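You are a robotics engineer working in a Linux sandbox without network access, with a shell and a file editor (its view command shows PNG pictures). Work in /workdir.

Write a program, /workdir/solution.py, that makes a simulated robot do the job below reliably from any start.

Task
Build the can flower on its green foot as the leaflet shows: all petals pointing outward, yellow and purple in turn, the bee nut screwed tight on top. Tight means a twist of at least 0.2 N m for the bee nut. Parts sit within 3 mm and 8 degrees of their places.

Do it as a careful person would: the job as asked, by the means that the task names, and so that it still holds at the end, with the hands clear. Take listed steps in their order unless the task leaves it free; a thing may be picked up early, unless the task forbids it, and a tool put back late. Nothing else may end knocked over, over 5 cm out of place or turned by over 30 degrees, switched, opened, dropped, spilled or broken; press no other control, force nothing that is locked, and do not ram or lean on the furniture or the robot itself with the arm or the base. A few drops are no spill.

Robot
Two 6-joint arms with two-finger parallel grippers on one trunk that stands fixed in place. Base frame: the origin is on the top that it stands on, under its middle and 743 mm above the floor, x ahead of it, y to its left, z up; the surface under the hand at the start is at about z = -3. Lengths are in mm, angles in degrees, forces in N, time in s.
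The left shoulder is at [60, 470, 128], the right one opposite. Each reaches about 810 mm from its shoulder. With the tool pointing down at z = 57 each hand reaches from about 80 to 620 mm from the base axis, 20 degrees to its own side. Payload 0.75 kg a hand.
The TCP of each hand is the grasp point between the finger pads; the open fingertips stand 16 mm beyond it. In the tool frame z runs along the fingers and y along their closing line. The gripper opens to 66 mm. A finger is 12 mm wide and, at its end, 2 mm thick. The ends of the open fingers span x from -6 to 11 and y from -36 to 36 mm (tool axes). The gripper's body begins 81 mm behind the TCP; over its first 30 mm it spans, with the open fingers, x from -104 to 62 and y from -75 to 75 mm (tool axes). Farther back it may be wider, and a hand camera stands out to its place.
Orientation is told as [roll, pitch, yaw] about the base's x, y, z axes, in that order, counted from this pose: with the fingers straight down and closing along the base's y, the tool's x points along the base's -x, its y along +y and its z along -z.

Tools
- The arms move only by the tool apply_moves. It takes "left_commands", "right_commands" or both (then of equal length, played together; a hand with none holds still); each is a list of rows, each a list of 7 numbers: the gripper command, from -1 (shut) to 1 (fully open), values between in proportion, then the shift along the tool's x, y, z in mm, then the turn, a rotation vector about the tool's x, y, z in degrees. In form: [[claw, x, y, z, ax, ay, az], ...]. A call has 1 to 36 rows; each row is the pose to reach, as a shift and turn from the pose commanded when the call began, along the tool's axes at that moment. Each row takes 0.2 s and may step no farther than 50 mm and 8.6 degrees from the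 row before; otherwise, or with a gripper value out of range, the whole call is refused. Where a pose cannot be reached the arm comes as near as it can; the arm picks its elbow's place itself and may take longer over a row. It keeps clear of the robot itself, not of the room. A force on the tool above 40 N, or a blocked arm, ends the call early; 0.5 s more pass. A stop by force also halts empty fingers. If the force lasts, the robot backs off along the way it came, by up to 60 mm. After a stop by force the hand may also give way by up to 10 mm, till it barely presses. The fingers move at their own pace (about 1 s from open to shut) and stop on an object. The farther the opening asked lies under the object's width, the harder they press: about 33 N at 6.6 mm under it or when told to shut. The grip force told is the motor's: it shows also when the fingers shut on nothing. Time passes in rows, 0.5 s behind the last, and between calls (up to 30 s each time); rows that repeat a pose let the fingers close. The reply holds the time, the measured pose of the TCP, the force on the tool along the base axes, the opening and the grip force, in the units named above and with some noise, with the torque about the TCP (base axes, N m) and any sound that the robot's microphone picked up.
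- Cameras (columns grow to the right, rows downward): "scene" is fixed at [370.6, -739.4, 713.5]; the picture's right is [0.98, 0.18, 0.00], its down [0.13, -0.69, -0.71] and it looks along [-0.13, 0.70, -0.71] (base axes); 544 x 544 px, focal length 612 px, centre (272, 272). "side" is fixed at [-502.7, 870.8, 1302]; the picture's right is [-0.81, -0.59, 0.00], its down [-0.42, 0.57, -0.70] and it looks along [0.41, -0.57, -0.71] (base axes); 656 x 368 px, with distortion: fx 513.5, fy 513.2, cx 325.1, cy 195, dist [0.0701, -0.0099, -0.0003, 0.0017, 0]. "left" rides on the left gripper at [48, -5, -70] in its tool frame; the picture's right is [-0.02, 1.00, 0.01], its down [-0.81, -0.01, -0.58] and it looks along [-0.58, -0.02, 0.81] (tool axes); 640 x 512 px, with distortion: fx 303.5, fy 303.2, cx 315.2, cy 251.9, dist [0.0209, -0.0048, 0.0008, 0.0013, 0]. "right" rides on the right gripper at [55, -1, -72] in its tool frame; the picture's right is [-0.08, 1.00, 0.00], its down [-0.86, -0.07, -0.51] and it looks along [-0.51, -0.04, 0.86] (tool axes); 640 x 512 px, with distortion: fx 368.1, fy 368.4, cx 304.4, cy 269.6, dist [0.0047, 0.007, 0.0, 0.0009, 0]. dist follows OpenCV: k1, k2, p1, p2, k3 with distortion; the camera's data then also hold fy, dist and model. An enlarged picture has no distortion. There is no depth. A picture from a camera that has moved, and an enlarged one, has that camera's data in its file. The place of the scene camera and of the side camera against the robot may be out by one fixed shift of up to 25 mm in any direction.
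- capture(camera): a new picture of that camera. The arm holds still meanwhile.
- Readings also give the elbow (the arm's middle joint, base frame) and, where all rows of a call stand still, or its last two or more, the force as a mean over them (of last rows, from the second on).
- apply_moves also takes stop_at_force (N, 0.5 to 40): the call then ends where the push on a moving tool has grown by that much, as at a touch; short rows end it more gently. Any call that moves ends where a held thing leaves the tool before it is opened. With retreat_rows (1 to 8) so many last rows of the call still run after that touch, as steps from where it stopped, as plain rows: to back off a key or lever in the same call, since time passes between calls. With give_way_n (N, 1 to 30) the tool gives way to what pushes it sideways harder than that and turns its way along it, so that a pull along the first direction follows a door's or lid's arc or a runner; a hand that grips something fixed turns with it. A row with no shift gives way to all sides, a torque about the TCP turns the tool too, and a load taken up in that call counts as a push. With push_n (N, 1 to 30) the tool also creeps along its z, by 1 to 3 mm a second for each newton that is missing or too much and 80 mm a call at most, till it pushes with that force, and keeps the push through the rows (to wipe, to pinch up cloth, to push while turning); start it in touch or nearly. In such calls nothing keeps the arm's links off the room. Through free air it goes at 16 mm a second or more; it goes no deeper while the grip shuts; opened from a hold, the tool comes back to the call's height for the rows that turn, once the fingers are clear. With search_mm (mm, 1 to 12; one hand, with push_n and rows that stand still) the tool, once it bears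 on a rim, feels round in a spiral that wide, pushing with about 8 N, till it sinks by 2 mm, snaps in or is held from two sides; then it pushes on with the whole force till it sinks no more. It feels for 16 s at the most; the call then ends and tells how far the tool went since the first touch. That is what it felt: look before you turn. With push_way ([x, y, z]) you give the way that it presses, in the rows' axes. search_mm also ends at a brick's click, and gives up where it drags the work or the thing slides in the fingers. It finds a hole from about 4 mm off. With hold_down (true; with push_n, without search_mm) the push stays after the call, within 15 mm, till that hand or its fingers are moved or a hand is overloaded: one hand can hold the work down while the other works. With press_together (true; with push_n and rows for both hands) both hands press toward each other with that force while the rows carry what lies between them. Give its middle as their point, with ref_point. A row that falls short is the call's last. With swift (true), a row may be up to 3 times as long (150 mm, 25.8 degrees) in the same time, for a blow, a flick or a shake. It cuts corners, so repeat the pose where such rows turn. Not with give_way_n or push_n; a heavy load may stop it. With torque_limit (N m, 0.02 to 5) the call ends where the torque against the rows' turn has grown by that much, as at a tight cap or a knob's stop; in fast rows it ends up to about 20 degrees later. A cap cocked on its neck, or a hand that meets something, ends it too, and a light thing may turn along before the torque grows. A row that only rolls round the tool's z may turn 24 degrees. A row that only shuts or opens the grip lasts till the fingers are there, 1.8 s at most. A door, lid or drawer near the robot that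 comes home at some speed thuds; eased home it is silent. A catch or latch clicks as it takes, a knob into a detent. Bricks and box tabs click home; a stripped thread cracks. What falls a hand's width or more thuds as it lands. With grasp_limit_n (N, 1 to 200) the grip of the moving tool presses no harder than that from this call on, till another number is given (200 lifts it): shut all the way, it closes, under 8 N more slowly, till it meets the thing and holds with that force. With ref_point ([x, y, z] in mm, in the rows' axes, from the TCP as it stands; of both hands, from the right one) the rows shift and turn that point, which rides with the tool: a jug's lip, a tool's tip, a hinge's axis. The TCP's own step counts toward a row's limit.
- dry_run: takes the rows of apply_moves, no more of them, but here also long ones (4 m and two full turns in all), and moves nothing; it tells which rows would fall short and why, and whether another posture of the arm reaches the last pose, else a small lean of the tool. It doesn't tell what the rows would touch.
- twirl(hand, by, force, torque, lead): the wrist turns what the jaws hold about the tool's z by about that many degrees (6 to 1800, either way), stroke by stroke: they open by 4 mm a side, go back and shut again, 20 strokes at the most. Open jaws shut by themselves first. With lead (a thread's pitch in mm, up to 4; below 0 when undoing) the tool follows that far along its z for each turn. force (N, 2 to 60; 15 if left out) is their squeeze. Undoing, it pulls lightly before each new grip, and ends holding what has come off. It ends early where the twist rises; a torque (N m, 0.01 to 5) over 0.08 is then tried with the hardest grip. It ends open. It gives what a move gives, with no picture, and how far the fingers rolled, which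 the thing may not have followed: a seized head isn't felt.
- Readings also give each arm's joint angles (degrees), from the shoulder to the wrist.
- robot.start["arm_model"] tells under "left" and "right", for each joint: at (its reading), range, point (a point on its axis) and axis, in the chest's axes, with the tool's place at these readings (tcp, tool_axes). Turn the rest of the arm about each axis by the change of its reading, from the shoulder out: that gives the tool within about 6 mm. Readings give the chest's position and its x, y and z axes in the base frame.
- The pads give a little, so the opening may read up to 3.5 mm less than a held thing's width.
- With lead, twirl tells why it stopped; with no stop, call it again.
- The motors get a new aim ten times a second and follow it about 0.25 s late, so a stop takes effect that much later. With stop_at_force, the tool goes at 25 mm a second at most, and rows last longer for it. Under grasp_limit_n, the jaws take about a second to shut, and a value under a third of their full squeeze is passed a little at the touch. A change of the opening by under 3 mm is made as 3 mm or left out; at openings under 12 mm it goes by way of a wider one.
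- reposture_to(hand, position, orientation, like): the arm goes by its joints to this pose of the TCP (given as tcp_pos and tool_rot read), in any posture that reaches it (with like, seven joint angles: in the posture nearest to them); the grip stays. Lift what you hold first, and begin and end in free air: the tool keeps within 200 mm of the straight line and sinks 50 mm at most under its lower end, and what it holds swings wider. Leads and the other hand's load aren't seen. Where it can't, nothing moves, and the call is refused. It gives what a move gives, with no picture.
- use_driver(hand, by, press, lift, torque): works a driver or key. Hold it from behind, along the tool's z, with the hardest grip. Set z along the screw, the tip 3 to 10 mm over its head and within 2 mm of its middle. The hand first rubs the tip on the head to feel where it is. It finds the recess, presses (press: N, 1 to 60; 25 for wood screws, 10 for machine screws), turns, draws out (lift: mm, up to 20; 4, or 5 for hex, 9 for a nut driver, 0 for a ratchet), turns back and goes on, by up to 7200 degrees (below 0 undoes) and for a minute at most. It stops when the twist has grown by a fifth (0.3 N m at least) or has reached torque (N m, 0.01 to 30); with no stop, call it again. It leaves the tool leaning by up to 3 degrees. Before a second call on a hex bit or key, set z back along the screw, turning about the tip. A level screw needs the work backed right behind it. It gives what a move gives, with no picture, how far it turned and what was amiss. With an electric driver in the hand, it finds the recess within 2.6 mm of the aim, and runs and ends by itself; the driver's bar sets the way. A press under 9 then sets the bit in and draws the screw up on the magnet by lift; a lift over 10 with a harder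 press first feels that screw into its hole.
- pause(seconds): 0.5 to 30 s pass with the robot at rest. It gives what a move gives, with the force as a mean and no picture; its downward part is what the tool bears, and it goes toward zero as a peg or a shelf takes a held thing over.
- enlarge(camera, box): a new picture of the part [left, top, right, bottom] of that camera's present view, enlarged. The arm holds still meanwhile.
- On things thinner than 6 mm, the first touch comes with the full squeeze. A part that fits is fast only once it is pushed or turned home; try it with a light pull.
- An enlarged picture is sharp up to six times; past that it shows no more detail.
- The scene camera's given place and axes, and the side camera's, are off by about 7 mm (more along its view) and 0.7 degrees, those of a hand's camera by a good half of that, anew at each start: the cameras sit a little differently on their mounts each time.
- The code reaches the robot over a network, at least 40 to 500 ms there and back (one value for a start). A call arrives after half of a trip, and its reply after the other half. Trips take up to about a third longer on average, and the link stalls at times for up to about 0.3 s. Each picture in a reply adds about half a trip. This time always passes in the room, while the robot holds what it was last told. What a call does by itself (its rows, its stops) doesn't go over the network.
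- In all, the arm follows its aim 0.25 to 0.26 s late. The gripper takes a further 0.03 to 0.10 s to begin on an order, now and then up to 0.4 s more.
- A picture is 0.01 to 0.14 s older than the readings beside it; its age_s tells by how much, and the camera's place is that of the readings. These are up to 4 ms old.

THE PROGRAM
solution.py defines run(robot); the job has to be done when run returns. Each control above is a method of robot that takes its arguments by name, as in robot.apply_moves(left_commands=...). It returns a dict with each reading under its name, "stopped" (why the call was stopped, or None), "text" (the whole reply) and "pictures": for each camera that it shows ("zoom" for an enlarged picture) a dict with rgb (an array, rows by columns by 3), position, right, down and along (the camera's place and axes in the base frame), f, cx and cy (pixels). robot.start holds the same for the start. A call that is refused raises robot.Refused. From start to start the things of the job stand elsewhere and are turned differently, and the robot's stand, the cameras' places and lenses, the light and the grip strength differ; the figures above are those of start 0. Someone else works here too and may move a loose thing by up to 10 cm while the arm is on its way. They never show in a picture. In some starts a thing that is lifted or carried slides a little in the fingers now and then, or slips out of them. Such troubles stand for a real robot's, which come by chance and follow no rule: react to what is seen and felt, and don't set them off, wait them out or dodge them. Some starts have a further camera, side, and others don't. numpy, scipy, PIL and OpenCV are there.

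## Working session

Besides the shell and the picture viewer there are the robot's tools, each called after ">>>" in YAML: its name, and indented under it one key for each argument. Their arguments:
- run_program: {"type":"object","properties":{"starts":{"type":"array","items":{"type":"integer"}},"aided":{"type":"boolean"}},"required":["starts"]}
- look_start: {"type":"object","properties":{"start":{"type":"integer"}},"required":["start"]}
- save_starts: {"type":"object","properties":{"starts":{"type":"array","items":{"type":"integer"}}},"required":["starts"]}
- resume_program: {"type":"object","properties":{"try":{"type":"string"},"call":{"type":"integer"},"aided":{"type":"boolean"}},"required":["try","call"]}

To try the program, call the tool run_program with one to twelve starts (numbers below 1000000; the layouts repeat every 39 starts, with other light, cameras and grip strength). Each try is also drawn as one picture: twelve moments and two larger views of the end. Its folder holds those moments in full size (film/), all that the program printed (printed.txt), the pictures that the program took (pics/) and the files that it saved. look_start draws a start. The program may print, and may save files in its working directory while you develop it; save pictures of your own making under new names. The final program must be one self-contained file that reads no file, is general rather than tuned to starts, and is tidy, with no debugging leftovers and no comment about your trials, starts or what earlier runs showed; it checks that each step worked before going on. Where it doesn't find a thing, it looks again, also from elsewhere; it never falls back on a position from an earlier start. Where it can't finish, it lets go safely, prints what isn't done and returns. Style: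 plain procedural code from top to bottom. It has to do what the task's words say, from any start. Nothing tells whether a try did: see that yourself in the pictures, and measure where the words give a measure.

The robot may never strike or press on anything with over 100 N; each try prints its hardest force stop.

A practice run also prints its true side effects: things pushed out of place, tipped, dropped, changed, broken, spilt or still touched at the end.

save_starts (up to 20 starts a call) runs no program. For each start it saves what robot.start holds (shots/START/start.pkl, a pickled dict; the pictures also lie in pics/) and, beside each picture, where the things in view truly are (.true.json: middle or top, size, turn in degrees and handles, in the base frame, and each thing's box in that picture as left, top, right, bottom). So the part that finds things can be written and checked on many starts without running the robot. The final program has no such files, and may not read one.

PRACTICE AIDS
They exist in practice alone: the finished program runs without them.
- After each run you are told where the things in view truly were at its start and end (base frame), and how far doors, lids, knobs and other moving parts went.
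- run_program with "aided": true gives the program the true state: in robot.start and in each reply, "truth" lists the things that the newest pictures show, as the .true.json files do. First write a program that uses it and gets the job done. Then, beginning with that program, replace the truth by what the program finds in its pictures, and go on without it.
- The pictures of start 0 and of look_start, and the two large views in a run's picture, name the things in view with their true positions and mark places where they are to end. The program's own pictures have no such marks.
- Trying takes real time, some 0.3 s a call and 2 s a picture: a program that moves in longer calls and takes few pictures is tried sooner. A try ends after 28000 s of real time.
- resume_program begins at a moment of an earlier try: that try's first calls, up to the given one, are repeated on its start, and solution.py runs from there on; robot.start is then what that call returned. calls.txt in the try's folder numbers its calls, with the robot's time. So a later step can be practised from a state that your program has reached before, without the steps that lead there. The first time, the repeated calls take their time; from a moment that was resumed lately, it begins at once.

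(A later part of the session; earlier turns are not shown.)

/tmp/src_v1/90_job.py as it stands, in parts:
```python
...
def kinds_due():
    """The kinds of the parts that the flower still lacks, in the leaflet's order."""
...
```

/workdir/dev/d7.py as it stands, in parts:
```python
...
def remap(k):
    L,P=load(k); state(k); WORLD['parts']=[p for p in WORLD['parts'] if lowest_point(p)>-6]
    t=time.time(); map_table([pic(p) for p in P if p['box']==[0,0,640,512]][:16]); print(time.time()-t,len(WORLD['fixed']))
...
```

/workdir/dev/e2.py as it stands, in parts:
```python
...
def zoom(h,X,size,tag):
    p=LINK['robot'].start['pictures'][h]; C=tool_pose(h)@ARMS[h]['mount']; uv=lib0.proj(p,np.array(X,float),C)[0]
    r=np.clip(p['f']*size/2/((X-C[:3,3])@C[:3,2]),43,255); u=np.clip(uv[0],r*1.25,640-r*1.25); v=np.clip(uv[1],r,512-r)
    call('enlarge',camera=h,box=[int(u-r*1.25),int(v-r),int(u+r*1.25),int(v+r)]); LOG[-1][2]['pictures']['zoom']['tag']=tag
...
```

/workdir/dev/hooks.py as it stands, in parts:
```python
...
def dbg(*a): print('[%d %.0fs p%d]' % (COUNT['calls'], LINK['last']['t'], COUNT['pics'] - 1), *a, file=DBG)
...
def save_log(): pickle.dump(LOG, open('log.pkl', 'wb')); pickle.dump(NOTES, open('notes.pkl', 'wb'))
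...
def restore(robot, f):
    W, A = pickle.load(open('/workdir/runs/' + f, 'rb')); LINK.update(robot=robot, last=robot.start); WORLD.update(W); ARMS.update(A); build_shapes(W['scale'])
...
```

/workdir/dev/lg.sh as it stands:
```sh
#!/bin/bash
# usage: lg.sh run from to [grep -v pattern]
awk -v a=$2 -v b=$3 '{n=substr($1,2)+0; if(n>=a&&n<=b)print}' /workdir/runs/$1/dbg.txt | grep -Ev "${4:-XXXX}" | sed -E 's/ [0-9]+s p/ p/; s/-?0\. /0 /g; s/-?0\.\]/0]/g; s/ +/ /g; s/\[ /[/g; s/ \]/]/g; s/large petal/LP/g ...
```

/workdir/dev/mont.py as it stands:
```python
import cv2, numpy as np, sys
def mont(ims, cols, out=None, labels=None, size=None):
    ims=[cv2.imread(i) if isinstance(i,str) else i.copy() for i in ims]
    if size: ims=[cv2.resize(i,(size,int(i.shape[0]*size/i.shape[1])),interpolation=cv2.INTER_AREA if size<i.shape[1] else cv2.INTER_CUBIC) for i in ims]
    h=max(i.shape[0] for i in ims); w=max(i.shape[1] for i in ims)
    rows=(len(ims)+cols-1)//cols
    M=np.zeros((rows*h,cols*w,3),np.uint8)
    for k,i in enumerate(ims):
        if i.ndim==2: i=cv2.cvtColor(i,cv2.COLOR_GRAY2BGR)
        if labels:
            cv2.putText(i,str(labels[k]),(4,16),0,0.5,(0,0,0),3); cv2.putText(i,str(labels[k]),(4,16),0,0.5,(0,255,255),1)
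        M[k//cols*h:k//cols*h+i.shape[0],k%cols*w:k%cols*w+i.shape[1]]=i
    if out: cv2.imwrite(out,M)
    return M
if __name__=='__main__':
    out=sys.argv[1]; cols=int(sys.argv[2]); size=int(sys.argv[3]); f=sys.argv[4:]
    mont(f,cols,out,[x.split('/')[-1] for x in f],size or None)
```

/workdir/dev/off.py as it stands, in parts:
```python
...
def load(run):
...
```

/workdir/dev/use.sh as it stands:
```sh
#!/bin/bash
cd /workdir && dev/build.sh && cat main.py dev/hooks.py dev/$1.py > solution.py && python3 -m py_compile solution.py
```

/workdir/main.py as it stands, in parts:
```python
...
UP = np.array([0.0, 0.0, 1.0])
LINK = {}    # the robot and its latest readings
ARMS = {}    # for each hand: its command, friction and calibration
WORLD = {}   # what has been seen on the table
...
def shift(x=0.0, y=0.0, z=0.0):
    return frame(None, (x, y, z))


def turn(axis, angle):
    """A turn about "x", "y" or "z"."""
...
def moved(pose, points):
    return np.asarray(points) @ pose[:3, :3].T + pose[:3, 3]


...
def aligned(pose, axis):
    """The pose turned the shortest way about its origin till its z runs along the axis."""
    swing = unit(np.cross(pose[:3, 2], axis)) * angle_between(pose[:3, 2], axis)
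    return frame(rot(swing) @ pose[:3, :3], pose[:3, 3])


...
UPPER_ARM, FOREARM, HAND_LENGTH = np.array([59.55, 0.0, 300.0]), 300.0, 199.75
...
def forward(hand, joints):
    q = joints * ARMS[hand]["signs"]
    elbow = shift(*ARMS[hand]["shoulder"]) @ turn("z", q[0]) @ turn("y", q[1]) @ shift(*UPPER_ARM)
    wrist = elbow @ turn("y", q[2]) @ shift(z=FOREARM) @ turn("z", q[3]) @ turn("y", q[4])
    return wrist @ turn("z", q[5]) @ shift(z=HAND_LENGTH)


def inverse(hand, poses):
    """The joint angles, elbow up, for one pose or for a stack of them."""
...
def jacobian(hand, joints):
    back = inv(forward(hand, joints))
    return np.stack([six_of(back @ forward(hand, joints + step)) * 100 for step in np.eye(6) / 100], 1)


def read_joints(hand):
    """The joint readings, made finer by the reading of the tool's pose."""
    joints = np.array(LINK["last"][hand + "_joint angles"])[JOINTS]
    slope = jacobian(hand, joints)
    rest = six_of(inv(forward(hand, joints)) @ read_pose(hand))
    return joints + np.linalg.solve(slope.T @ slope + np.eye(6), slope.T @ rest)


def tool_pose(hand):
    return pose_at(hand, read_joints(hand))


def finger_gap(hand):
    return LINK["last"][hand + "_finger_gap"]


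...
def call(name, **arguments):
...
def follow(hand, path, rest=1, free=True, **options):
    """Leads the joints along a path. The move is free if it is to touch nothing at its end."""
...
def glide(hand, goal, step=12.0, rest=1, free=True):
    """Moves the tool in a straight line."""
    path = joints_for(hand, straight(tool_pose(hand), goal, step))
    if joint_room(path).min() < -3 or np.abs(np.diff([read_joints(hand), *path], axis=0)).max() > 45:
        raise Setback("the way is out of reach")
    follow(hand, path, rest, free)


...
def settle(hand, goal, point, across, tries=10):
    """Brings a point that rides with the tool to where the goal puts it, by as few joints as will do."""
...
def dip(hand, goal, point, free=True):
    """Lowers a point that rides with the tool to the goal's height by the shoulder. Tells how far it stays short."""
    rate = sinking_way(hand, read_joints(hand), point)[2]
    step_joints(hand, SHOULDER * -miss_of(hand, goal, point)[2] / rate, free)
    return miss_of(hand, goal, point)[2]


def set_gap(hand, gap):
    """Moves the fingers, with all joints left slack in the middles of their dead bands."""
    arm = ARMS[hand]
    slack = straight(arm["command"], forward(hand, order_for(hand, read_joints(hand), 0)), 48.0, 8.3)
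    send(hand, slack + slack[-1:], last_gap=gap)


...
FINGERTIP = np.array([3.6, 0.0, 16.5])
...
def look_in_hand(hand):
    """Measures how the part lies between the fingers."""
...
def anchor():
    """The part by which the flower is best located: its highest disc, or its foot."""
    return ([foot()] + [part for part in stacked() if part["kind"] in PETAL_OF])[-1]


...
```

```bash
cd /workdir && dev/lg.sh 031_start22 0 999 | cut -c1-200; python3 dev/mont.py view/a.png 4 380 $(ls runs/031_start22/pics/*zoom.png)
```

```text
[2 p0] in_hand T [0.80/1.00] gap 34.2 [-0.4 -0.5 1.9] [0.7 -0.4 0]
[6 p0] settle 1.0 3 [-1. -1.6 1.] [0 0 0.6]
[7 p0] 0 [-0.6 -0.2 13.] q 164.1 roll -0.0 0.0 1.7 21.8
[11 p1] settle 1.0 1 [-1.5 -0.8 -0.5] [0.1 0.3 0.1]
[12 p1] -30 [-1.2 -0.3 14.] q 133.7 roll 0.2 -0.02 0.8 19.7
[19 p2] settle 1.0 4 [-1.5 -0.2 -0.1] [-0.1 -0.1 -0.6]
[20 p2] -60 [-0.2 -1.1 13.4] q 103.8 roll -0.1 -0.03 3.9 17.4
[26 p3] settle 1.0 3 [-0.1 -1.2 -0.3] [0.1 -0.3 -0.8]
[27 p3] -90 [-0.5 1.2 13.1] q 73.4 roll 0.0 0.02 0.3 18.3
[31 p4] settle 1.0 1 [0.6 -1.2 -1.4] [-0.4 -0.3 -0.6]
[32 p4] -120 [-2.5 -0.1 15.2] q 43.6 roll -0.0 0.06 -0.6 18.3
[35 p5] settle 1.0 0 [0.6 0.3 1.7] 
[36 p5] dip 1.7 [0.8 0.3 1.5]
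[37 p5] -150 [0.4 -0.5 13.5] q 13.8 roll 0.1 -0.01 0.4 20.3
```

View /workdir/view/a.png

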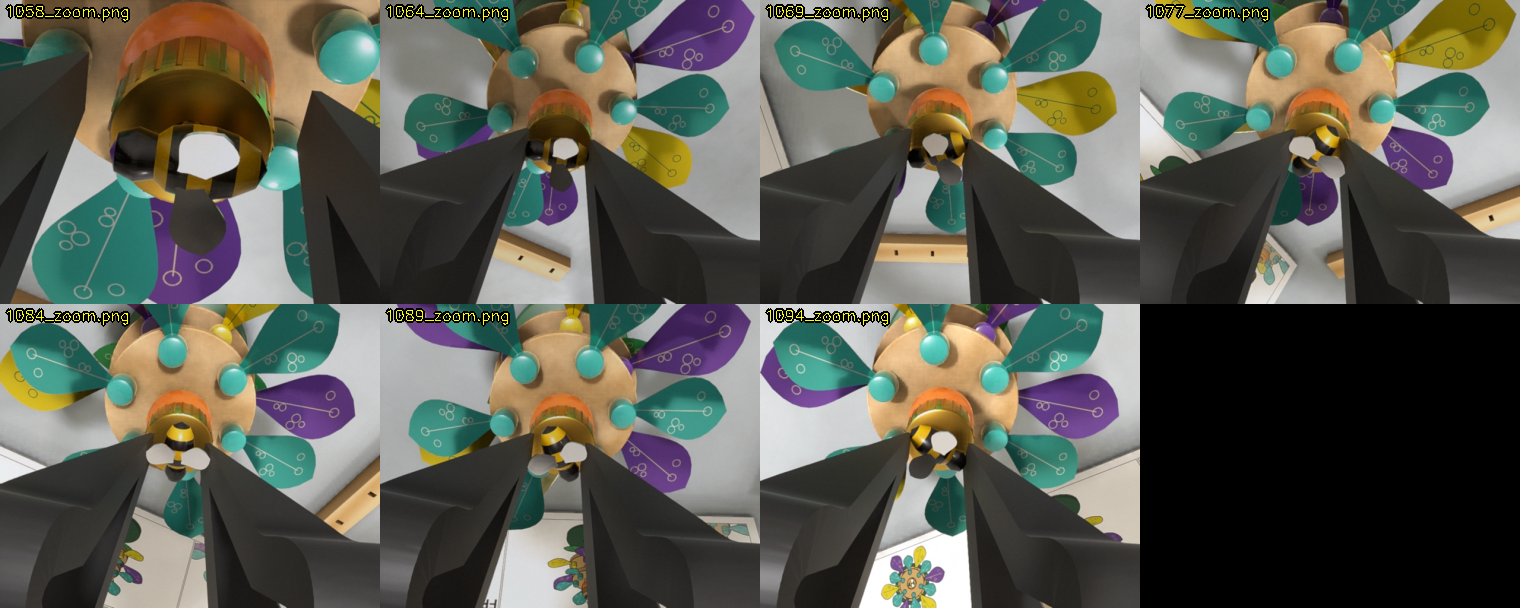

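```bash
cd /workdir && cat > dev/h1.py <<'E'
import sys,json,glob,cv2,numpy as np
sys.path.insert(0,'dev')
from mont import mont
run=sys.argv[1]; idx=[int(a) for a in sys.argv[2:]]
fs=sorted(glob.glob(f'runs/{run}/pics/*zoom.png'))
out=[]
for dz,R in ((-20,45),(19,20)):
  for i in idx:
    J=json.load(open(fs[i][:-4]+'.json')); im=cv2.imread(fs[i])
    P=np.array(J['position']); A=np.array([J['right'],J['down'],J['along']])
    # nut base centre approx from the camera: tool axis
    import pickle
    L=[e for e in pickle.load(open(f'runs/{run}/log.pkl','rb'))]
    k=[n for n,e in enumerate(L) if e[2].get('npic')==i+1][0]
    while 'left_tcp_pos' not in L[k][2]: k-=1
    c=np.array(L[k][2]['left_tcp_pos']); 
    if not out: z0=c[2]-20.5; c0=c
    g=np.linspace(-R,R,300); X,Y=np.meshgrid(g,-g)
    W=np.stack([X+c0[0],Y+c0[1],X*0+z0+dz],-1); q=(W-P)@A.T
    out.append(cv2.remap(im,(J['f']*q[...,0]/q[...,2]+J['cx']).astype('f4'),(J['f']*q[...,1]/q[...,2]+J['cy']).astype('f4'),1))
mont(out,len(idx),'view/a.png',idx*2)
E
python3 dev/h1.py 030_start22 2 4 9 12 14
```

```text
(no output)
```

View /workdir/view/a.png

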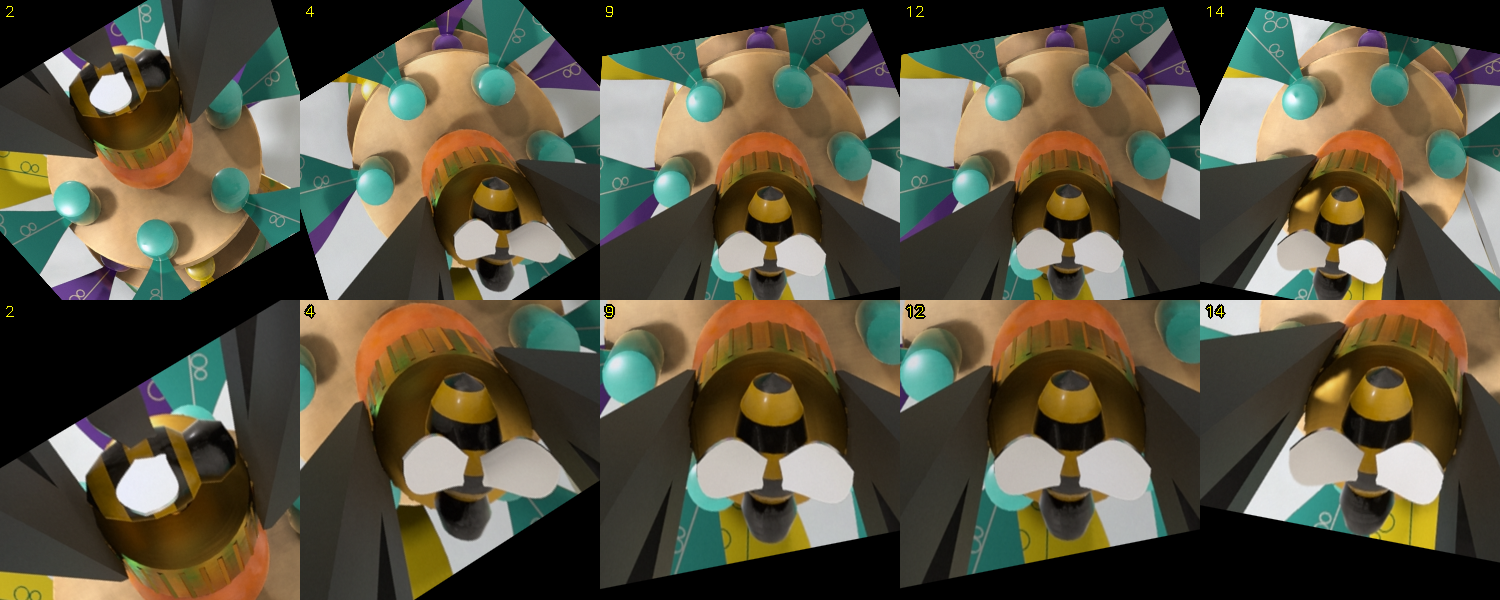

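```bash
cd /workdir && cat > dev/e14.py <<'E'
def run(robot):
    try:
        restore(robot,'029_start22/state_65.pkl'); hand='left'; bee=ARMS[hand]['load']; disc=anchor(); s=WORLD['scale']
        def st(*tag): dbg(*tag,(moved(tool_pose(hand),FINGERTIP)-nut[:3,3]).round(1),'q',read_joints(hand)[5].round(1),'T',LINK['last'][hand+'_ft_torque'][2],LINK['last'][hand+'_ft_force'][2],finger_gap(hand))
        def pic(): call('enlarge',camera=hand,box=[200,100,440,310])
        def twist(by,limit,step=2):
            q=read_joints(hand)
            try: follow(hand,[q-np.eye(6)[5]*a for a in np.arange(step,by+.1,step)],rest=0,free=False,torque_limit=limit); st('through',limit); return False
            except Setback as e: st('stop',limit); return True
        set_gap(hand,34); look_in_hand(hand); nut=aligned(tool_pose(hand)@inv(bee['grasp']),UP)
        base=aligned(tool_pose(hand),-UP); base[:3,3]=0
        def tool(a,z): return shift(*nut[:3,3]+UP*z)@turn('z',a)@base@shift(*-FINGERTIP)
        glide(hand,tool(0,5),step=1); settle(hand,tool(0,5),FINGERTIP,.7); set_gap(hand,0); st('shut'); pic()
        for limit in (.05,.05,.08,.08,.1,.1,.12,.12,.15,.15,.18,.2,.25): twist(12,limit)
        pic(); a=read_joints(hand)[5]-164
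        set_gap(hand,34); glide(hand,tool(0,5)); settle(hand,tool(0,5),FINGERTIP,.7); set_gap(hand,0); st('shut')
        for limit in (.12,.15,.18,.21,.25): twist(6,limit)
        pic()
        set_gap(hand,34); glide(hand,tool(0,14*s)); settle(hand,tool(0,14*s),FINGERTIP,.7); set_gap(hand,0); st('shut'); pic()
        dip(hand,tool(0,11*s-12),FINGERTIP,free=False); st('pressed')
        for limit in (.15,.2,.25,.3,.35,.4):
            for k in range(3):
                if twist(12,limit): break
            pic()
        set_gap(hand,34); pic(); glide(hand,tool(0,60))
    finally: save_log(); print(kinds_due(),COUNT,round(time.time()-T0),round(time.process_time()))
E
dev/use.sh e14; cat src/80_handling.py src/90_job.py
```

```text
# ---------------------------------------------------------------- taking parts, and putting them in their places

def lose(part):
    part["state"] = "lost"
    raise Setback(f"the {part['kind']} is not where it was")


def reach_for(hand, goal, depth):
    """Brings the open fingers down round a part, which stands in between them by this depth."""
    above = poised(hand, goal, FINGERTIP, 4.0)
    travel(hand, joints_for(hand, above @ shift(z=-depth - 18)), rest=0)
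    for back, across in ((depth, 1.5), (0, 0.8)):
        glide(hand, above @ shift(z=-back), step=6)
        settle(hand, above @ shift(z=-back), FINGERTIP, across)
    for _ in range(4):
        if abs(dip(hand, goal, FINGERTIP)) < 0.8:
            break


def pick(hand, part, grasp):
    """Takes a loose part after a last look at it, lifts it, and sees how it is held."""
    kind, planned, width = part["kind"], dict(part), grip_width(part["kind"])
    ARMS[hand]["gap"] = max(LOOKING_GAP, width + 2 * PLAY)
    if not go_and_look(hand, part["pose"] @ grasp, part):
        lose(part)
    if not same_part(part, planned, 8):
        raise Setback(f"the {kind} has shifted")
    ARMS[hand]["gap"] = width + PLAY
    reach_for(hand, part["pose"] @ grasp, 22 if kind == "bee" else 9)
    part["grasp"] = inv(part["pose"]) @ tool_pose(hand)
    part["grasp"] = part["grasp"] @ shift(y=moved(inv(part["grasp"]), UP * moved(grasp, FINGERTIP))[1])
    set_gap(hand, 0)
    part["state"], ARMS[hand]["load"] = "held", part
    glide(hand, shift(z=20) @ tool_pose(hand), step=6)
    if finger_gap(hand) < 3 or not look_in_hand(hand):
        raise Setback(f"the {kind} is not held well")


def let_go(hand, part, state):
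    """Opens the fingers a little and draws them back from a part."""
    tool = tool_pose(hand)
    part.update(state=state, pose=tool @ inv(part.pop("grasp")))
    ARMS[hand]["load"] = None
    set_gap(hand, grip_width(part["kind"]) + PLAY)
    glide(hand, tool @ shift(z=-25), step=7, rest=0, free=False)
    return tool


def put_down(hand, part, place):
    """Sets a part on the table for a new grasp, and sees how it comes to lie."""
    goal = shift(z=place["rises"][0]) @ place["pose"] @ part["grasp"]
    travel(hand, joints_for(hand, shift(z=19) @ goal))
    look_in_hand(hand)
    goal = shift(z=place["rises"][0]) @ place["pose"] @ part["grasp"]
    above = poised(hand, goal, FINGERTIP, 6.0)
    glide(hand, above, step=6)
    settle(hand, above, FINGERTIP, 3.0)
    if dip(hand, goal, FINGERTIP, free=False) > 1:
        dip(hand, shift(z=-1.5) @ goal, FINGERTIP, free=False)
    let_go(hand, part, "loose")


def set_aside(hand, tree):
    """Lays what the hand holds on a free spot, if need be just as it hangs in the fingers."""
    part = ARMS[hand]["load"]
    places = table_places(part, tree)
    for spot, yaw in itertools.product(free_spots(part, tree), range(0, 360, 60)):
        pose = turn("z", yaw) @ turn("y", 180) @ inv(part["grasp"])
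        lowest = min(moved(pose, SHAPES[part["kind"]]["hull"])[:, 2].min(), -FINGERTIP[2] - 2)
        places.append(dict(pose=shift(*spot, WORLD["table"] - lowest) @ pose, rises=(1.0, 20.0), cost=20.0))
    move = plan(part, places, regrasp=False)
    if not move:
        raise Setback(f"there is no place for the {part['kind']}")
    put_down(hand, part, move["place"])


def follow_anchor(part):
    """Lets the rest of the flower follow the pose of its foot or of one of its discs."""
    rings = [foot()] + stacked()
    heights = [0.0] + [seat_height(ring["level"]) for ring in rings[1:]]
    base = part["pose"][:3, 3] - UP * heights[[ring is part for ring in rings].index(True)]
    for ring, height in zip(rings, heights):
        ring["pose"] = frame(ring["pose"][:3, :3], base + UP * height)
    for petal in parts_that_are("built"):
        if "petal" in petal["kind"]:
            petal["pose"] = slot_pose(disc_for(petal), petal["slot"])


def find_flower(hand):
    """Looks for the flower round the place where it stood."""
    part = anchor()
    kind, known = part["kind"], part["pose"]
    rest = shift(z=-WORLD["table"]) @ known
    for joints in overviews(hand, known[:3, 3]):
        travel(hand, joints)
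        wide = take_picture(hand)
        for patch in patches(~grown(~grown(colour_mask(wide, part["colour"]), 6), 6), 1000)[:3]:
            place = on_level(wide, outline_of(patch), rest[2, 3] + 10).mean(0)
            guess = likely_poses(wide, kind, patch, place, turned_rests(kind, [rest]), 1)[0]
            part["pose"] = guess = twisted_like(kind, guess, known)
            follow_anchor(part)
            found = look_at(hand, part)
            part["pose"] = part["pose"] if found else known
            follow_anchor(part)
            if found:
                return True
    return False


def look_at_flower(hand, near, part, points=None):
    """Measures by its foot or a disc where the flower stands now, and how that disc is turned."""
    before = part["pose"]
    if not go_and_look(hand, near, part, points):
        raise Setback("the flower has been moved" if find_flower(hand) else "the flower is not seen")
    follow_anchor(part)
    if norm((part["pose"] - before)[:3, 3]) > 8:
        raise Setback("the flower has been moved")


def hover(hand, part, pose, lead):
    """Sees how the part is held, and poises its leading point over where a pose puts it."""
    for aside in (0, 20, -20):
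        view = shift(z=16 + abs(aside)) @ pose @ part["grasp"] @ shift(y=aside)
        if not aside or joint_room(joints_for(hand, view)) > 0 and clearances(hand, [view], obstacles())[0] > 3:
            travel(hand, joints_for(hand, view), rest=1)
            before = part["grasp"]
            if look_in_hand(hand):
                break
    else:
        raise Setback(f"the {part['kind']} is not seen in the hand")
    if norm(six_of(inv(before) @ part["grasp"]) * [1, 1, 1, 0.4, 0.4, 0.4]) > 4:
        raise Setback(f"the {part['kind']} has slid in the fingers")
    point = moved(inv(part["grasp"]), lead)
    above = poised(hand, pose @ part["grasp"], point, 7.0)
    glide(hand, above, step=2.5)
    settle(hand, above, point, 0.5)
    return pose @ part["grasp"], point


def enter(hand, part, pose, lead):
    """Lowers the held part's leading point into the mouth where a pose puts it."""
    mouth, point = hover(hand, part, pose, lead)
    if all(dip(hand, shift(z=-depth) @ mouth, point, free=False) > depth - 3 for depth in (4.5, 6.0)):
        glide(hand, shift(z=14) @ mouth, step=5)
        raise Setback(f"the {part['kind']} did not go in")


def thread(hand, part, place):
    """Slides a part down the rod, as far as the hand can follow it."""
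    over_rod = shift(z=place["rises"][-1] - 10) @ place["pose"] @ part["grasp"]
    base = anchor()
    look_at_flower(hand, over_rod, base)
    seat = frame(place["pose"][:3, :3], foot()["pose"][:3, 3] + UP * seat_height(place["level"]))
    enter(hand, part, shift(z=rod_top()[2] - seat[2, 3]) @ seat, np.zeros(3))
    tree, rise = obstacles(), 0.0
    while rise < place["rises"][0] and ease(hand, [shift(z=rise) @ seat @ part["grasp"]], finger_gap(hand) + PLAY, tree)[0] < 0.5:
        rise += 2
    glide(hand, shift(z=rise) @ seat @ part["grasp"], step=7, free=False)
    near = let_go(hand, part, "built")
    part.update(pose=seat, level=place["level"])
    if not sits_right(hand, part, near, 5.0):
        part.update(state="lost", pose=seat)
        look_at_flower(hand, over_rod, base)
        part["state"] = "built"


def plant(hand, petal, place):
    """Pushes a petal's tab into a slot of its disc."""
    disc = disc_for(petal)
    rim = moved(disc["pose"], circle(SLOT_RADIUS[disc["kind"]] + 6, PLATE_HEIGHT + 1, 18))
    look_at_flower(hand, place["pose"] @ petal["grasp"], disc, np.vstack([rim, moved(place["pose"], circle(6, 1, 10))]))
    seat = aligned(slot_pose(disc, place["slot"]), UP + disc["pose"][:3, 2])
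    tab = SHAPES[petal["kind"]]["hull"][:, 2].min()
    enter(hand, petal, shift(z=-tab) @ seat, UP * tab)
    glide(hand, shift(z=-0.7) @ seat @ petal["grasp"], step=3, free=False)
    near = let_go(hand, petal, "built")
    petal.update(pose=seat, slot=place["slot"])
    if not sits_right(hand, petal, near, 3.0):
        petal["state"] = "lost" if petal["pose"] is seat else "loose"
        raise Setback(f"the {petal['kind']} does not sit in its slot")


def sits_right(hand, part, near, tolerance):
    """Looks whether a part has the pose that it is thought to have."""
    seat = part["pose"]
    ARMS[hand]["gap"] = LOOKING_GAP
    seen = go_and_look(hand, near, part)
    error = six_of(inv(seat) @ part["pose"])
    return seen and norm(error[:2]) < tolerance + 1 and abs(error[2]) < tolerance - 1 and norm(error[3:5]) < 7


# ---------------------------------------------------------------- the job

ORDER = STACK[:4] + 6 * ["large petal"] + STACK[4:6] + 6 * ["small petal"] + STACK[6:]
PATIENCE = 40


def kinds_due():
    """The kinds of the parts that the flower still lacks, in the leaflet's order."""
    due = list(ORDER)
    for part in parts_that_are("built"):
        if part["kind"] in due:
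            due.remove(part["kind"])
    return due


def goals_for(part):
    return slot_goals(disc_for(part), part["colour"]) if "petal" in part["kind"] else rod_goals(len(stacked()))


def in_the_way(part):
    """Whether the flower will spread over this part, or hem it in, before its turn comes."""
    kind, pose = part["kind"], part["pose"]
    if kind == kinds_due()[0] or part["set aside"] > 1 or norm((pose - foot()["pose"])[:2, 3]) > 220:
        return False
    level = max(level + ("petal" in kind) for level, ring in enumerate(STACK) if kind in (ring, PETAL_OF.get(ring)))
    flower = flower_to_come(level)
    if cKDTree(np.vstack(flower)[:, :2], balanced_tree=False).query(part_cloud(part)[::5, :2])[0].min() < 8:
        return True
    grasps, own = grasps_for(kind)
    return start_costs(part, grasps, own, flower).min() > start_costs(part, grasps, own).min() + 2.5


def free_of_flower(part):
    return obstacles(part, [circle(radius, 0, 90) + foot()["pose"][:3, 3] - 30 * UP for radius in (50, 80, 110)])


def next_move():
    """The part to deal with now, and its next move. Parts in the way go first, then those that lie awkwardly."""
    kind = kinds_due()[0]
    if not parts_that_are("held") and kind in ("leaves", "large disc"):
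        for part in filter(in_the_way, parts_that_are("loose")):
            move = plan(part, table_places(part, free_of_flower(part)), regrasp=False)
            if move:
                return part, move
    parts = parts_that_are("held") or sorted(parts_that_are("loose", kind=kind), key=lambda part: (
        len(part["failed"]) // 3, part["pose"][2, 2] > 0.6, norm(part["pose"][:2, 3] - foot()["pose"][:2, 3])))
    for part in parts:
        move = plan(part, goals_for(part))
        if move:
            return part, move
        part["setbacks"] += 3
    raise Setback(f"there is no way to get a {kind} to its place")


def carry_out(part, move):
    """Makes one move with a part. If that fails, moves like it become dearer."""
    hand, place = move["hand"], move["place"]
    part["failed"].append((hand, (part if part["state"] == "loose" else place)["pose"] @ move["grasp"]))
    part["setbacks"] = part["setbacks"] + 1 if part["state"] == "held" else 0
    if part["state"] == "loose":
        pick(hand, part, move["grasp"])
    elif "slot" in place:
        plant(hand, part, place)
    elif "level" in place:
        thread(hand, part, place)
    else:
        put_down(hand, part, place)
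    part["failed"].pop()


def note_slip(hand):
    """Books that a part has left the fingers. Right over its place, it may have dropped into it."""
    part, tool = ARMS[hand]["load"], tool_pose(hand)
    ARMS[hand]["load"], pose = None, tool @ inv(part.pop("grasp"))
    part.update(state="lost", pose=pose)
    set_gap(hand, grip_width(part["kind"]) + PLAY)
    glide(hand, tool @ shift(z=-25), step=7, rest=0, free=False)
    for place in goals_for(part) if part["kind"] == kinds_due()[0] else ():
        if norm((place["pose"] - pose)[:2, 3]) < 6 and angle_between(place["pose"][:3, 0], pose[:3, 0]) < 7.5:
            part.update(pose=place["pose"], slot=place.get("slot"))
            part["state"] = "built" if sits_right(hand, part, tool, 3.0) else "lost"


def take_step():
    """Does the next thing that is to be done."""
    kind = kinds_due()[0]
    for hand in HANDS:
        part = ARMS[hand]["load"]
        if part and finger_gap(hand) < max(3.0, grip_width(part["kind"]) - 7):
            return note_slip(hand)
        if part and (part["kind"] != kind or part["setbacks"] > 3):
            part["set aside"] += 1
            return set_aside(hand, free_of_flower(part))
    if not parts_that_are("held") and not search(kind) and not parts_that_are("loose", kind=kind):
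        raise Setback(f"no {kind} is found")
    return carry_out(*next_move())


def build_flower(until=0):
    fewest, idle = len(ORDER), 0
    while len(kinds_due()) > until and idle < PATIENCE:
        try:
            take_step()
        except Setback as setback:
            print(f"Setback: {setback}.")
        fewest, idle = min(fewest, len(kinds_due())), idle + 1 if len(kinds_due()) >= fewest else 0
```

>>> resume_program:
  try: "029_start22"
  call: 991

```text
start 22: the program crashed; ended at 1332 s after 62 calls; force stops 0; side effects: the hand isn't clear of cf heart; picture: runs/032_start22/film.png
truly, at the start (base frame, mm): flower foot middle [348.0, 81.0, 72.0], turned 180.0 degrees; long stem bead middle [177.0, 193.0, 9.0], turned 70.0 degrees; pair of leaves middle [431.0, 27.0, 4.0], turned -102.0 degrees; long stem bead middle [222.0, 236.0, 9.0], turned -11.0 degrees; large slotted disc middle [403.0, 206.0, 9.0], turned -129.0 degrees; spacer bead middle [320.0, 349.0, 5.0], turned -154.0 degrees; small slotted disc middle [350.0, -85.0, 9.0], turned -140.0 degrees; domed bead middle [454.0, -87.0, 4.0], turned -46.0 degrees; large petal middle [249.0, 11.0, 0.0], turned 81.0 degrees; large petal middle [340.0, -288.0, 12.0], turned -52.0 degrees; large petal middle [141.0, 26.0, 0.0], turned 90.0 degrees; large petal middle [139.0, -241.0, 0.0], turned -149.0 degrees; large petal middle [228.0, -287.0, 8.0], turned -164.0 degrees; large petal middle [133.0, -118.0, 0.0], turned -153.0 degrees; small petal middle [80.0, 167.0, 9.0], turned -32.0 degrees; small petal middle [529.0, 355.0, 9.0], turned -8.0 degrees
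truly, at the end (base frame, mm): flower foot middle [341.0, 82.0, 72.0], turned -10.0 degrees; pair of leaves middle [341.0, 82.0, 43.0], turned -11.0 degrees; large slotted disc middle [341.0, 82.0, 80.0], turned -67.0 degrees; small slotted disc middle [341.0, 82.0, 115.0], turned 32.0 degrees; domed bead middle [341.0, 82.0, 131.0], turned 137.0 degrees; large petal middle [315.0, 40.0, 89.0], turned -147.0 degrees; large petal middle [400.0, 75.0, 83.0], turned -7.0 degrees; large petal middle [376.0, 130.0, 83.0], turned 53.0 degrees; large petal middle [364.0, 27.0, 83.0], turned -66.0 degrees; large petal middle [281.0, 89.0, 83.0], turned 173.0 degrees; large petal middle [317.0, 137.0, 83.0], turned 114.0 degrees; small petal middle [302.0, 57.0, 116.0], turned -147.0 degrees; small petal middle [300.0, 103.0, 116.0], turned 153.0 degrees; small petal middle [339.0, 128.0, 116.0], turned 93.0 degrees; small petal middle [379.0, 107.0, 116.0], turned 32.0 degrees; small petal middle [342.0, 36.0, 116.0], turned -88.0 degrees
['bee'] {'calls': 62, 'pics': 12} 557 1
Traceback (most recent call last):
  File "solution.py", line 2145, in run
    set_gap(hand,34); pic(); glide(hand,tool(0,60))
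                             ~~~~~^^^^^^^^^^^^^^^^^
  File "solution.py", line 2065, in g
    try: r = f(*a, **k)
             ~^^^^^^^^^
  File "solution.py", line 287, in glide
    raise Setback("the way is out of reach")
<run_path>.Setback: the way is out of reach
```

```bash
cd /workdir && dev/lg.sh 032_start22 0 999 'STOPPED' | cut -c1-200; grep STOPPED runs/032_start22/dbg.txt | head -2; sed -i 's/np.linspace(-R,R,300)/np.linspace(-R,R,min(300,1600\/\/len(idx)))/' dev/h1.py; python3 dev/h1.py 032_start22 1 2 3 4 5 7 9 10
```

```text
[2 p0] in_hand T [0.78/1.00] gap 34.2 [-0.4 -0.5 1.9] [0.6 -0.5 0]
[4 p0] settle 0.7 1 [-1.5 -1.1 -0.7] [-0.1 -0.5 -0.8]
[5 p0] shut [-0.4 -0.7 4.2] q 164.3 T 0.0 -0.3 24.1
[7 p1] through 0.05 [-0.9 -0.7 4.2] q 152.6 T 0.0 -2.5 24.1
[8 p1] through 0.05 [-1.8 -0.7 4.2] q 141.1 T 0.06 0.1 24.1
[9 p1] through 0.08 [-2.4 -0.5 4.2] q 129.0 T 0.03 -0.1 24.1
[10 p1] through 0.08 [-3.3 -0.4 4.2] q 117.1 T 0.03 0.5 24.1
[11 p1] through 0.1 [-3.9 0 4.2] q 105.2 T 0.04 0.3 24.1
[12 p1] through 0.1 [-4.5 0.5 4.2] q 93.6 T 0.06 -0.5 24.1
[13 p1] through 0.12 [-5.2 0.9 4.] q 82.3 T 0.18 0.7 24.1
[14 p1] through 0.12 [-5.6 1.5 4.] q 71.2 T 0.13 0.2 23.8
[15 p1] through 0.15 [-6.2 1.7 4.] q 60.6 T 0.26 2.7 23.8
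[16 p1] through 0.15 [-6.8 2.1 4.1] q 49.7 T 0.17 0.1 23.8
[17 p1] through 0.18 [-6.9 2.5 4.1] q 39.1 T 0.22 0.6 23.8
[18 p1] through 0.2 [-6.9 3.3 4.1] q 27.9 T 0.19 -0.9 24.1
[19 p1] through 0.25 [-6.7 3.8 4.1] q 16.7 T 0.15 2.0 24.1
[23 p2] settle 0.7 1 [-0.8 -0.8 -1.] [0 0.5 -1.1]
[24 p2] shut [-3.5 -1.9 4.] q 164.0 T -0.04 -0.4 24.1
[25 p2] through 0.12 [-3.5 -1. 3.7] q 157.9 T 0.01 -1.2 24.1
[26 p2] through 0.15 [-3.6 -0.5 3.6] q 152.1 T 0.07 -0.4 24.1
[27 p2] through 0.18 [-4. -0.5 3.6] q 146.7 T 0.19 0.2 24.1
[28 p2] through 0.21 [-4.3 -0.6 3.6] q 141.2 T 0.14 2.5 24.1
[29 p2] through 0.25 [-4.6 -0.6 3.6] q 136.3 T 0.15 1.4 23.8
[33 p3] settle 0.7 1 [-0.6 0.6 -0.9] [-0.2 -0.4 -0.7]
[34 p3] shut [-1.5 -1.5 12.8] q 164.1 T 0.04 0.6 17.7
[36 p4] dip push 14.2 [-1.6 -1.6 11.9]
[36 p4] pressed [-1.6 -1.6 10.5] q 164.0 T 0.01 13.2 17.4
[37 p4] through 0.15 [-5.1 -2.6 10.7] q 153.1 T 0.14 0.0 17.4
[38 p4] through 0.15 [-6.1 -2.2 10.7] q 141.9 T 0.18 -2.1 17.4
[39 p4] through 0.15 [-6.6 -1.8 10.8] q 131.0 T 0.18 -1.1 17.4
[41 p5] through 0.2 [-7.8 -1.4 10.8] q 119.3 T 0.1 7.0 17.7
[42 p5] through 0.2 [-7.7 0.9 10.9] q 108.1 T 0.15 0.3 17.4
[43 p5] through 0.2 [-8.3 2.7 11.1] q 96.3 T 0.06 -1.3 17.1
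[45 p6] through 0.25 [-9.8 2.8 10.8] q 84.6 T 0.06 -0.4 17.1
[46 p6] through 0.25 [-9. 4.5 10.8] q 72.7 T 0.05 -0.8 16.8
[47 p6] through 0.25 [-9.5 5.5 10.8] q 60.9 T 0.14 -0.6 16.8
[49 p7] through 0.3 [-10.4 5.8 10.8] q 49.4 T 0.07 -0.1 16.8
[50 p7] through 0.3 [-11.8 5.3 10.8] q 37.5 T 0.06 -0.7 16.8
[51 p7] through 0.3 [-12.6 5.6 10.9] q 26.8 T 0.22 0.0 17.1
[53 p8] through 0.35 [-12.9 6.3 11.] q 16.2 T 0.28 0.1 17.4
[54 p8] through 0.35 [-12.4 7.4 11.] q 6.1 T 0.33 0.5 17.7
[55 p8] through 0.35 [-11. 8.7 11.2] q -4.4 T 0.28 0.5 17.4
[57 p9] through 0.4 [-9.8 10.1 11.3] q -15.0 T 0.23 1.6 17.4
[58 p9] through 0.4 [-8. 12. 11.3] q -26.5 T 0.12 0.8 17.1
[59 p9] through 0.4 [-5.7 13.9 11.5] q -38.6 T 0.0 3.1 5.5
```

View /workdir/view/a.png

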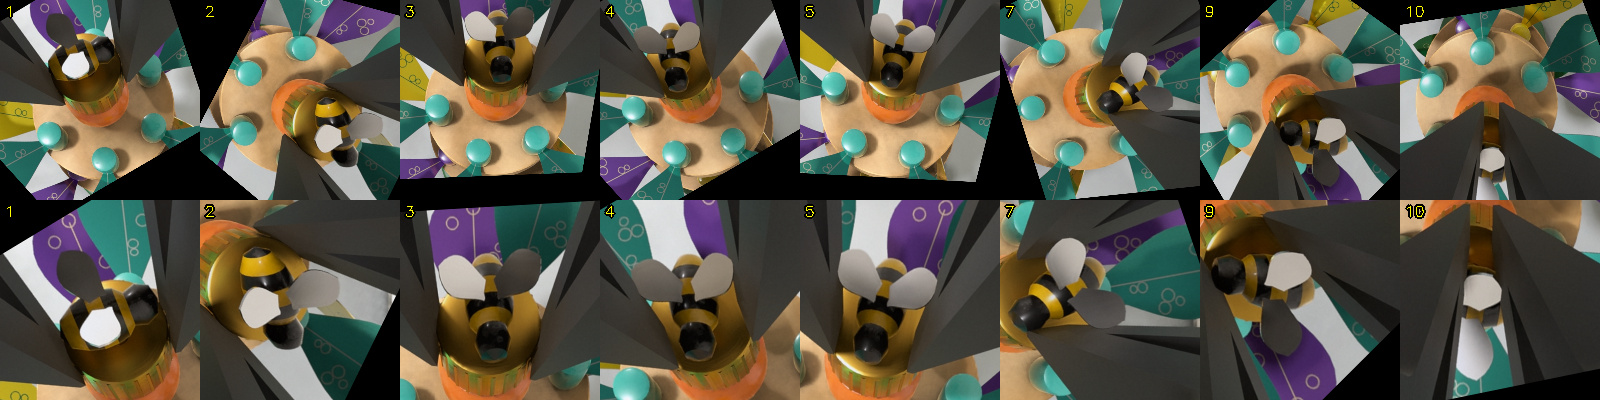

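```bash
cd /workdir && cat > dev/h2.py <<'E'
import sys,pickle; sys.path.insert(0,'.')
from main import *
np.set_printoptions(precision=2,suppress=True,linewidth=200)
W,A=pickle.load(open('runs/029_start22/state_65.pkl','rb')); WORLD.update(W); ARMS.update(A)
for run in sys.argv[1:]:
    L=pickle.load(open(f'runs/{run}/log.pkl','rb')); X=[];Y=[]
    for name,k,d,cmd in L:
        if name!='apply_moves' or 'left_commands' not in k: continue
        LINK['last']=d; q=read_joints('left'); lag=inverse('left',cmd['left'])-q
        P=forward('left',q); J=jacobian('left',q); Jv=P[:3,:3]@J[:3]*57.3/1000; Jw=P[:3,:3]@J[3:]
        Jc=Jv+np.cross(Jw.T,-HAND_LENGTH/1000*P[:3,2]).T
        F=np.array(d['left_ft_force']);T=np.array(d['left_ft_torque'])
        X.append(lag);Y.append(np.r_[-(Jc.T@F)[:3],-(Jw.T@T)[3:]])
    X=np.array(X);Y=np.array(Y)
    print(run,[(np.polyfit(X[:,j],Y[:,j],1).round(2).tolist(),np.corrcoef(X[:,j],Y[:,j])[0,1].round(2), (Y[:,j].std()/X[:,j].std()).round(2)) for j in range(6)])
    if run.startswith('030'): print(np.c_[X[:,[1,2,5]],Y[:,[1,2,5]]])
E
python3 dev/h2.py 030_start22 031_start22 032_start22 029_start22
```

```text
030_start22 [([0.01, -0.0], np.float64(0.0), np.float64(2.29)), ([0.42, 2.22], np.float64(0.13), np.float64(3.28)), ([-0.43, 0.78], np.float64(-0.15), np.float64(2.83)), ([-0.01, -0.01], np.float64(-0.04), np.float64(0.27)), ([-0.3, 0.03], np.float64(-0.6), np.float64(0.5)), ([-0.0, -0.04], np.float64(-0.43), np.float64(0.01))]
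[[-1.07 -0.44 -0.02 -0.75  0.57 -0.  ]
 [-0.7  -1.59 -0.   -3.09  1.06  0.01]
 [-2.05  0.03 -0.5  -1.4  -1.34  0.02]
 [-1.08 -0.6  -0.06  0.04 -0.11 -0.  ]
 [-1.28 -0.22 40.15  2.21 -1.19 -0.07]
 [-0.9  -0.26 39.43  3.74 -0.35 -0.12]
 [-1.05  0.34 39.2   3.11 -0.47 -0.08]
 [-0.35 -0.78 29.03 -2.56  1.08 -0.13]
 [-1.88 -0.15 28.27  1.05 -0.4  -0.17]
 [-0.36 -0.96 -1.36 -0.3  -0.48  0.01]
 [-1.05 -0.27  0.12  0.21 -1.53  0.  ]
 [-0.66 -0.97 -0.2  -1.3  -0.12 -0.01]
 [-1.29 -0.17  0.06  5.3   1.16  0.02]
 [ 0.86 -1.22  3.1   0.93  2.91 -0.13]
 [-1.11  0.05  3.25  4.44  2.62 -0.12]
 [ 0.18  0.1   4.78  4.17  2.17 -0.2 ]
 [ 0.09  0.15  6.59  3.76  2.44 -0.16]
 [ 0.04  0.25 -1.17 -0.83 -0.47  0.02]
 [-1.23  0.08  0.19  1.52 -1.5   0.  ]
 [-0.14 -1.16 -0.3   0.16 -0.11  0.03]
 [-1.46 -0.19 -0.08  7.23  3.33 -0.02]
 [ 2.03 -2.42  3.34  2.75  3.6  -0.12]
 [-0.69 -0.11  3.98  6.87  4.45  0.08]
 [ 0.53 -0.04  5.08  6.12  2.71 -0.11]
 [ 0.44  0.02  6.72  6.09  3.98 -0.2 ]]
031_start22 [([-0.24, 0.03], np.float64(-0.13), np.float64(1.88)), ([-0.49, -0.76], np.float64(-0.18), np.float64(2.71)), ([-0.76, -0.49], np.float64(-0.41), np.float64(1.87)), ([-0.17, -0.0], np.float64(-0.7), np.float64(0.25)), ([0.03, 0.01], np.float64(0.03), np.float64(0.84)), ([-0.0, 0.0], np.float64(-0.33), np.float64(0.0))]
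032_start22 [([0.45, -0.06], np.float64(0.26), np.float64(1.7)), ([-0.24, -0.33], np.float64(-0.06), np.float64(3.88)), ([-0.47, -0.03], np.float64(-0.2), np.float64(2.3)), ([0.17, -0.0], np.float64(0.31), np.float64(0.57)), ([-0.02, 0.09], np.float64(-0.02), np.float64(0.81)), ([-0.0, -0.09], np.float64(-0.28), np.float64(0.0))]
029_start22 [([0.0, 0.11], np.float64(0.04), np.float64(0.02)), ([-0.07, -0.5], np.float64(-0.24), np.float64(0.3)), ([-0.05, 0.18], np.float64(-0.33), np.float64(0.16)), ([0.02, 0.02], np.float64(0.12), np.float64(0.2)), ([-0.01, -0.0], np.float64(-0.31), np.float64(0.03)), ([-0.0, 0.0], np.float64(-0.31), np.float64(0.0))]
```

```bash
cd /workdir && sed -i "s/lag=inverse('left',cmd\['left'\])-q/lag=wrap(inverse('left',cmd['left']@nudge(np.array(k['left_commands'][-1][1:])))-q)/; s/if run.startswith('030').*//; s/(np.polyfit(X\[:,j\],Y\[:,j\],1).round(2).tolist(),np.corrcoef(X\[:,j\],Y\[:,j\])\[0,1\].round(2), (Y\[:,j\].std()\/X\[:,j\].std()).round(2))/np.r_[np.polyfit(X[:,j],Y[:,j],1),np.corrcoef(X[:,j],Y[:,j])[0,1]].round(2).tolist()/" dev/h2.py; python3 dev/h2.py 030_start22 031_start22 032_start22 029_start22
```

```text
030_start22 [[0.11, 0.0, 0.05], [3.69, 3.87, 0.95], [3.61, 2.12, 0.82], [0.13, -0.03, 0.29], [0.41, 0.01, 0.32], [0.14, 0.01, 0.93]]
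031_start22 [[0.27, 0.07, 0.1], [2.51, 2.11, 0.86], [1.02, 0.47, 0.29], [0.3, -0.0, 0.44], [0.64, 0.02, 0.72], [0.06, 0.0, 0.27]]
032_start22 [[0.8, -0.04, 0.31], [3.49, 3.6, 0.82], [0.14, 0.26, 0.02], [0.47, -0.01, 0.48], [-0.18, 0.08, -0.08], [0.15, -0.0, 0.93]]
029_start22 [[0.27, 0.08, 0.27], [2.66, 1.88, 0.87], [1.42, 0.81, 0.37], [0.06, 0.02, 0.16], [0.37, -0.01, 0.34], [-0.0, 0.0, -0.12]]
```

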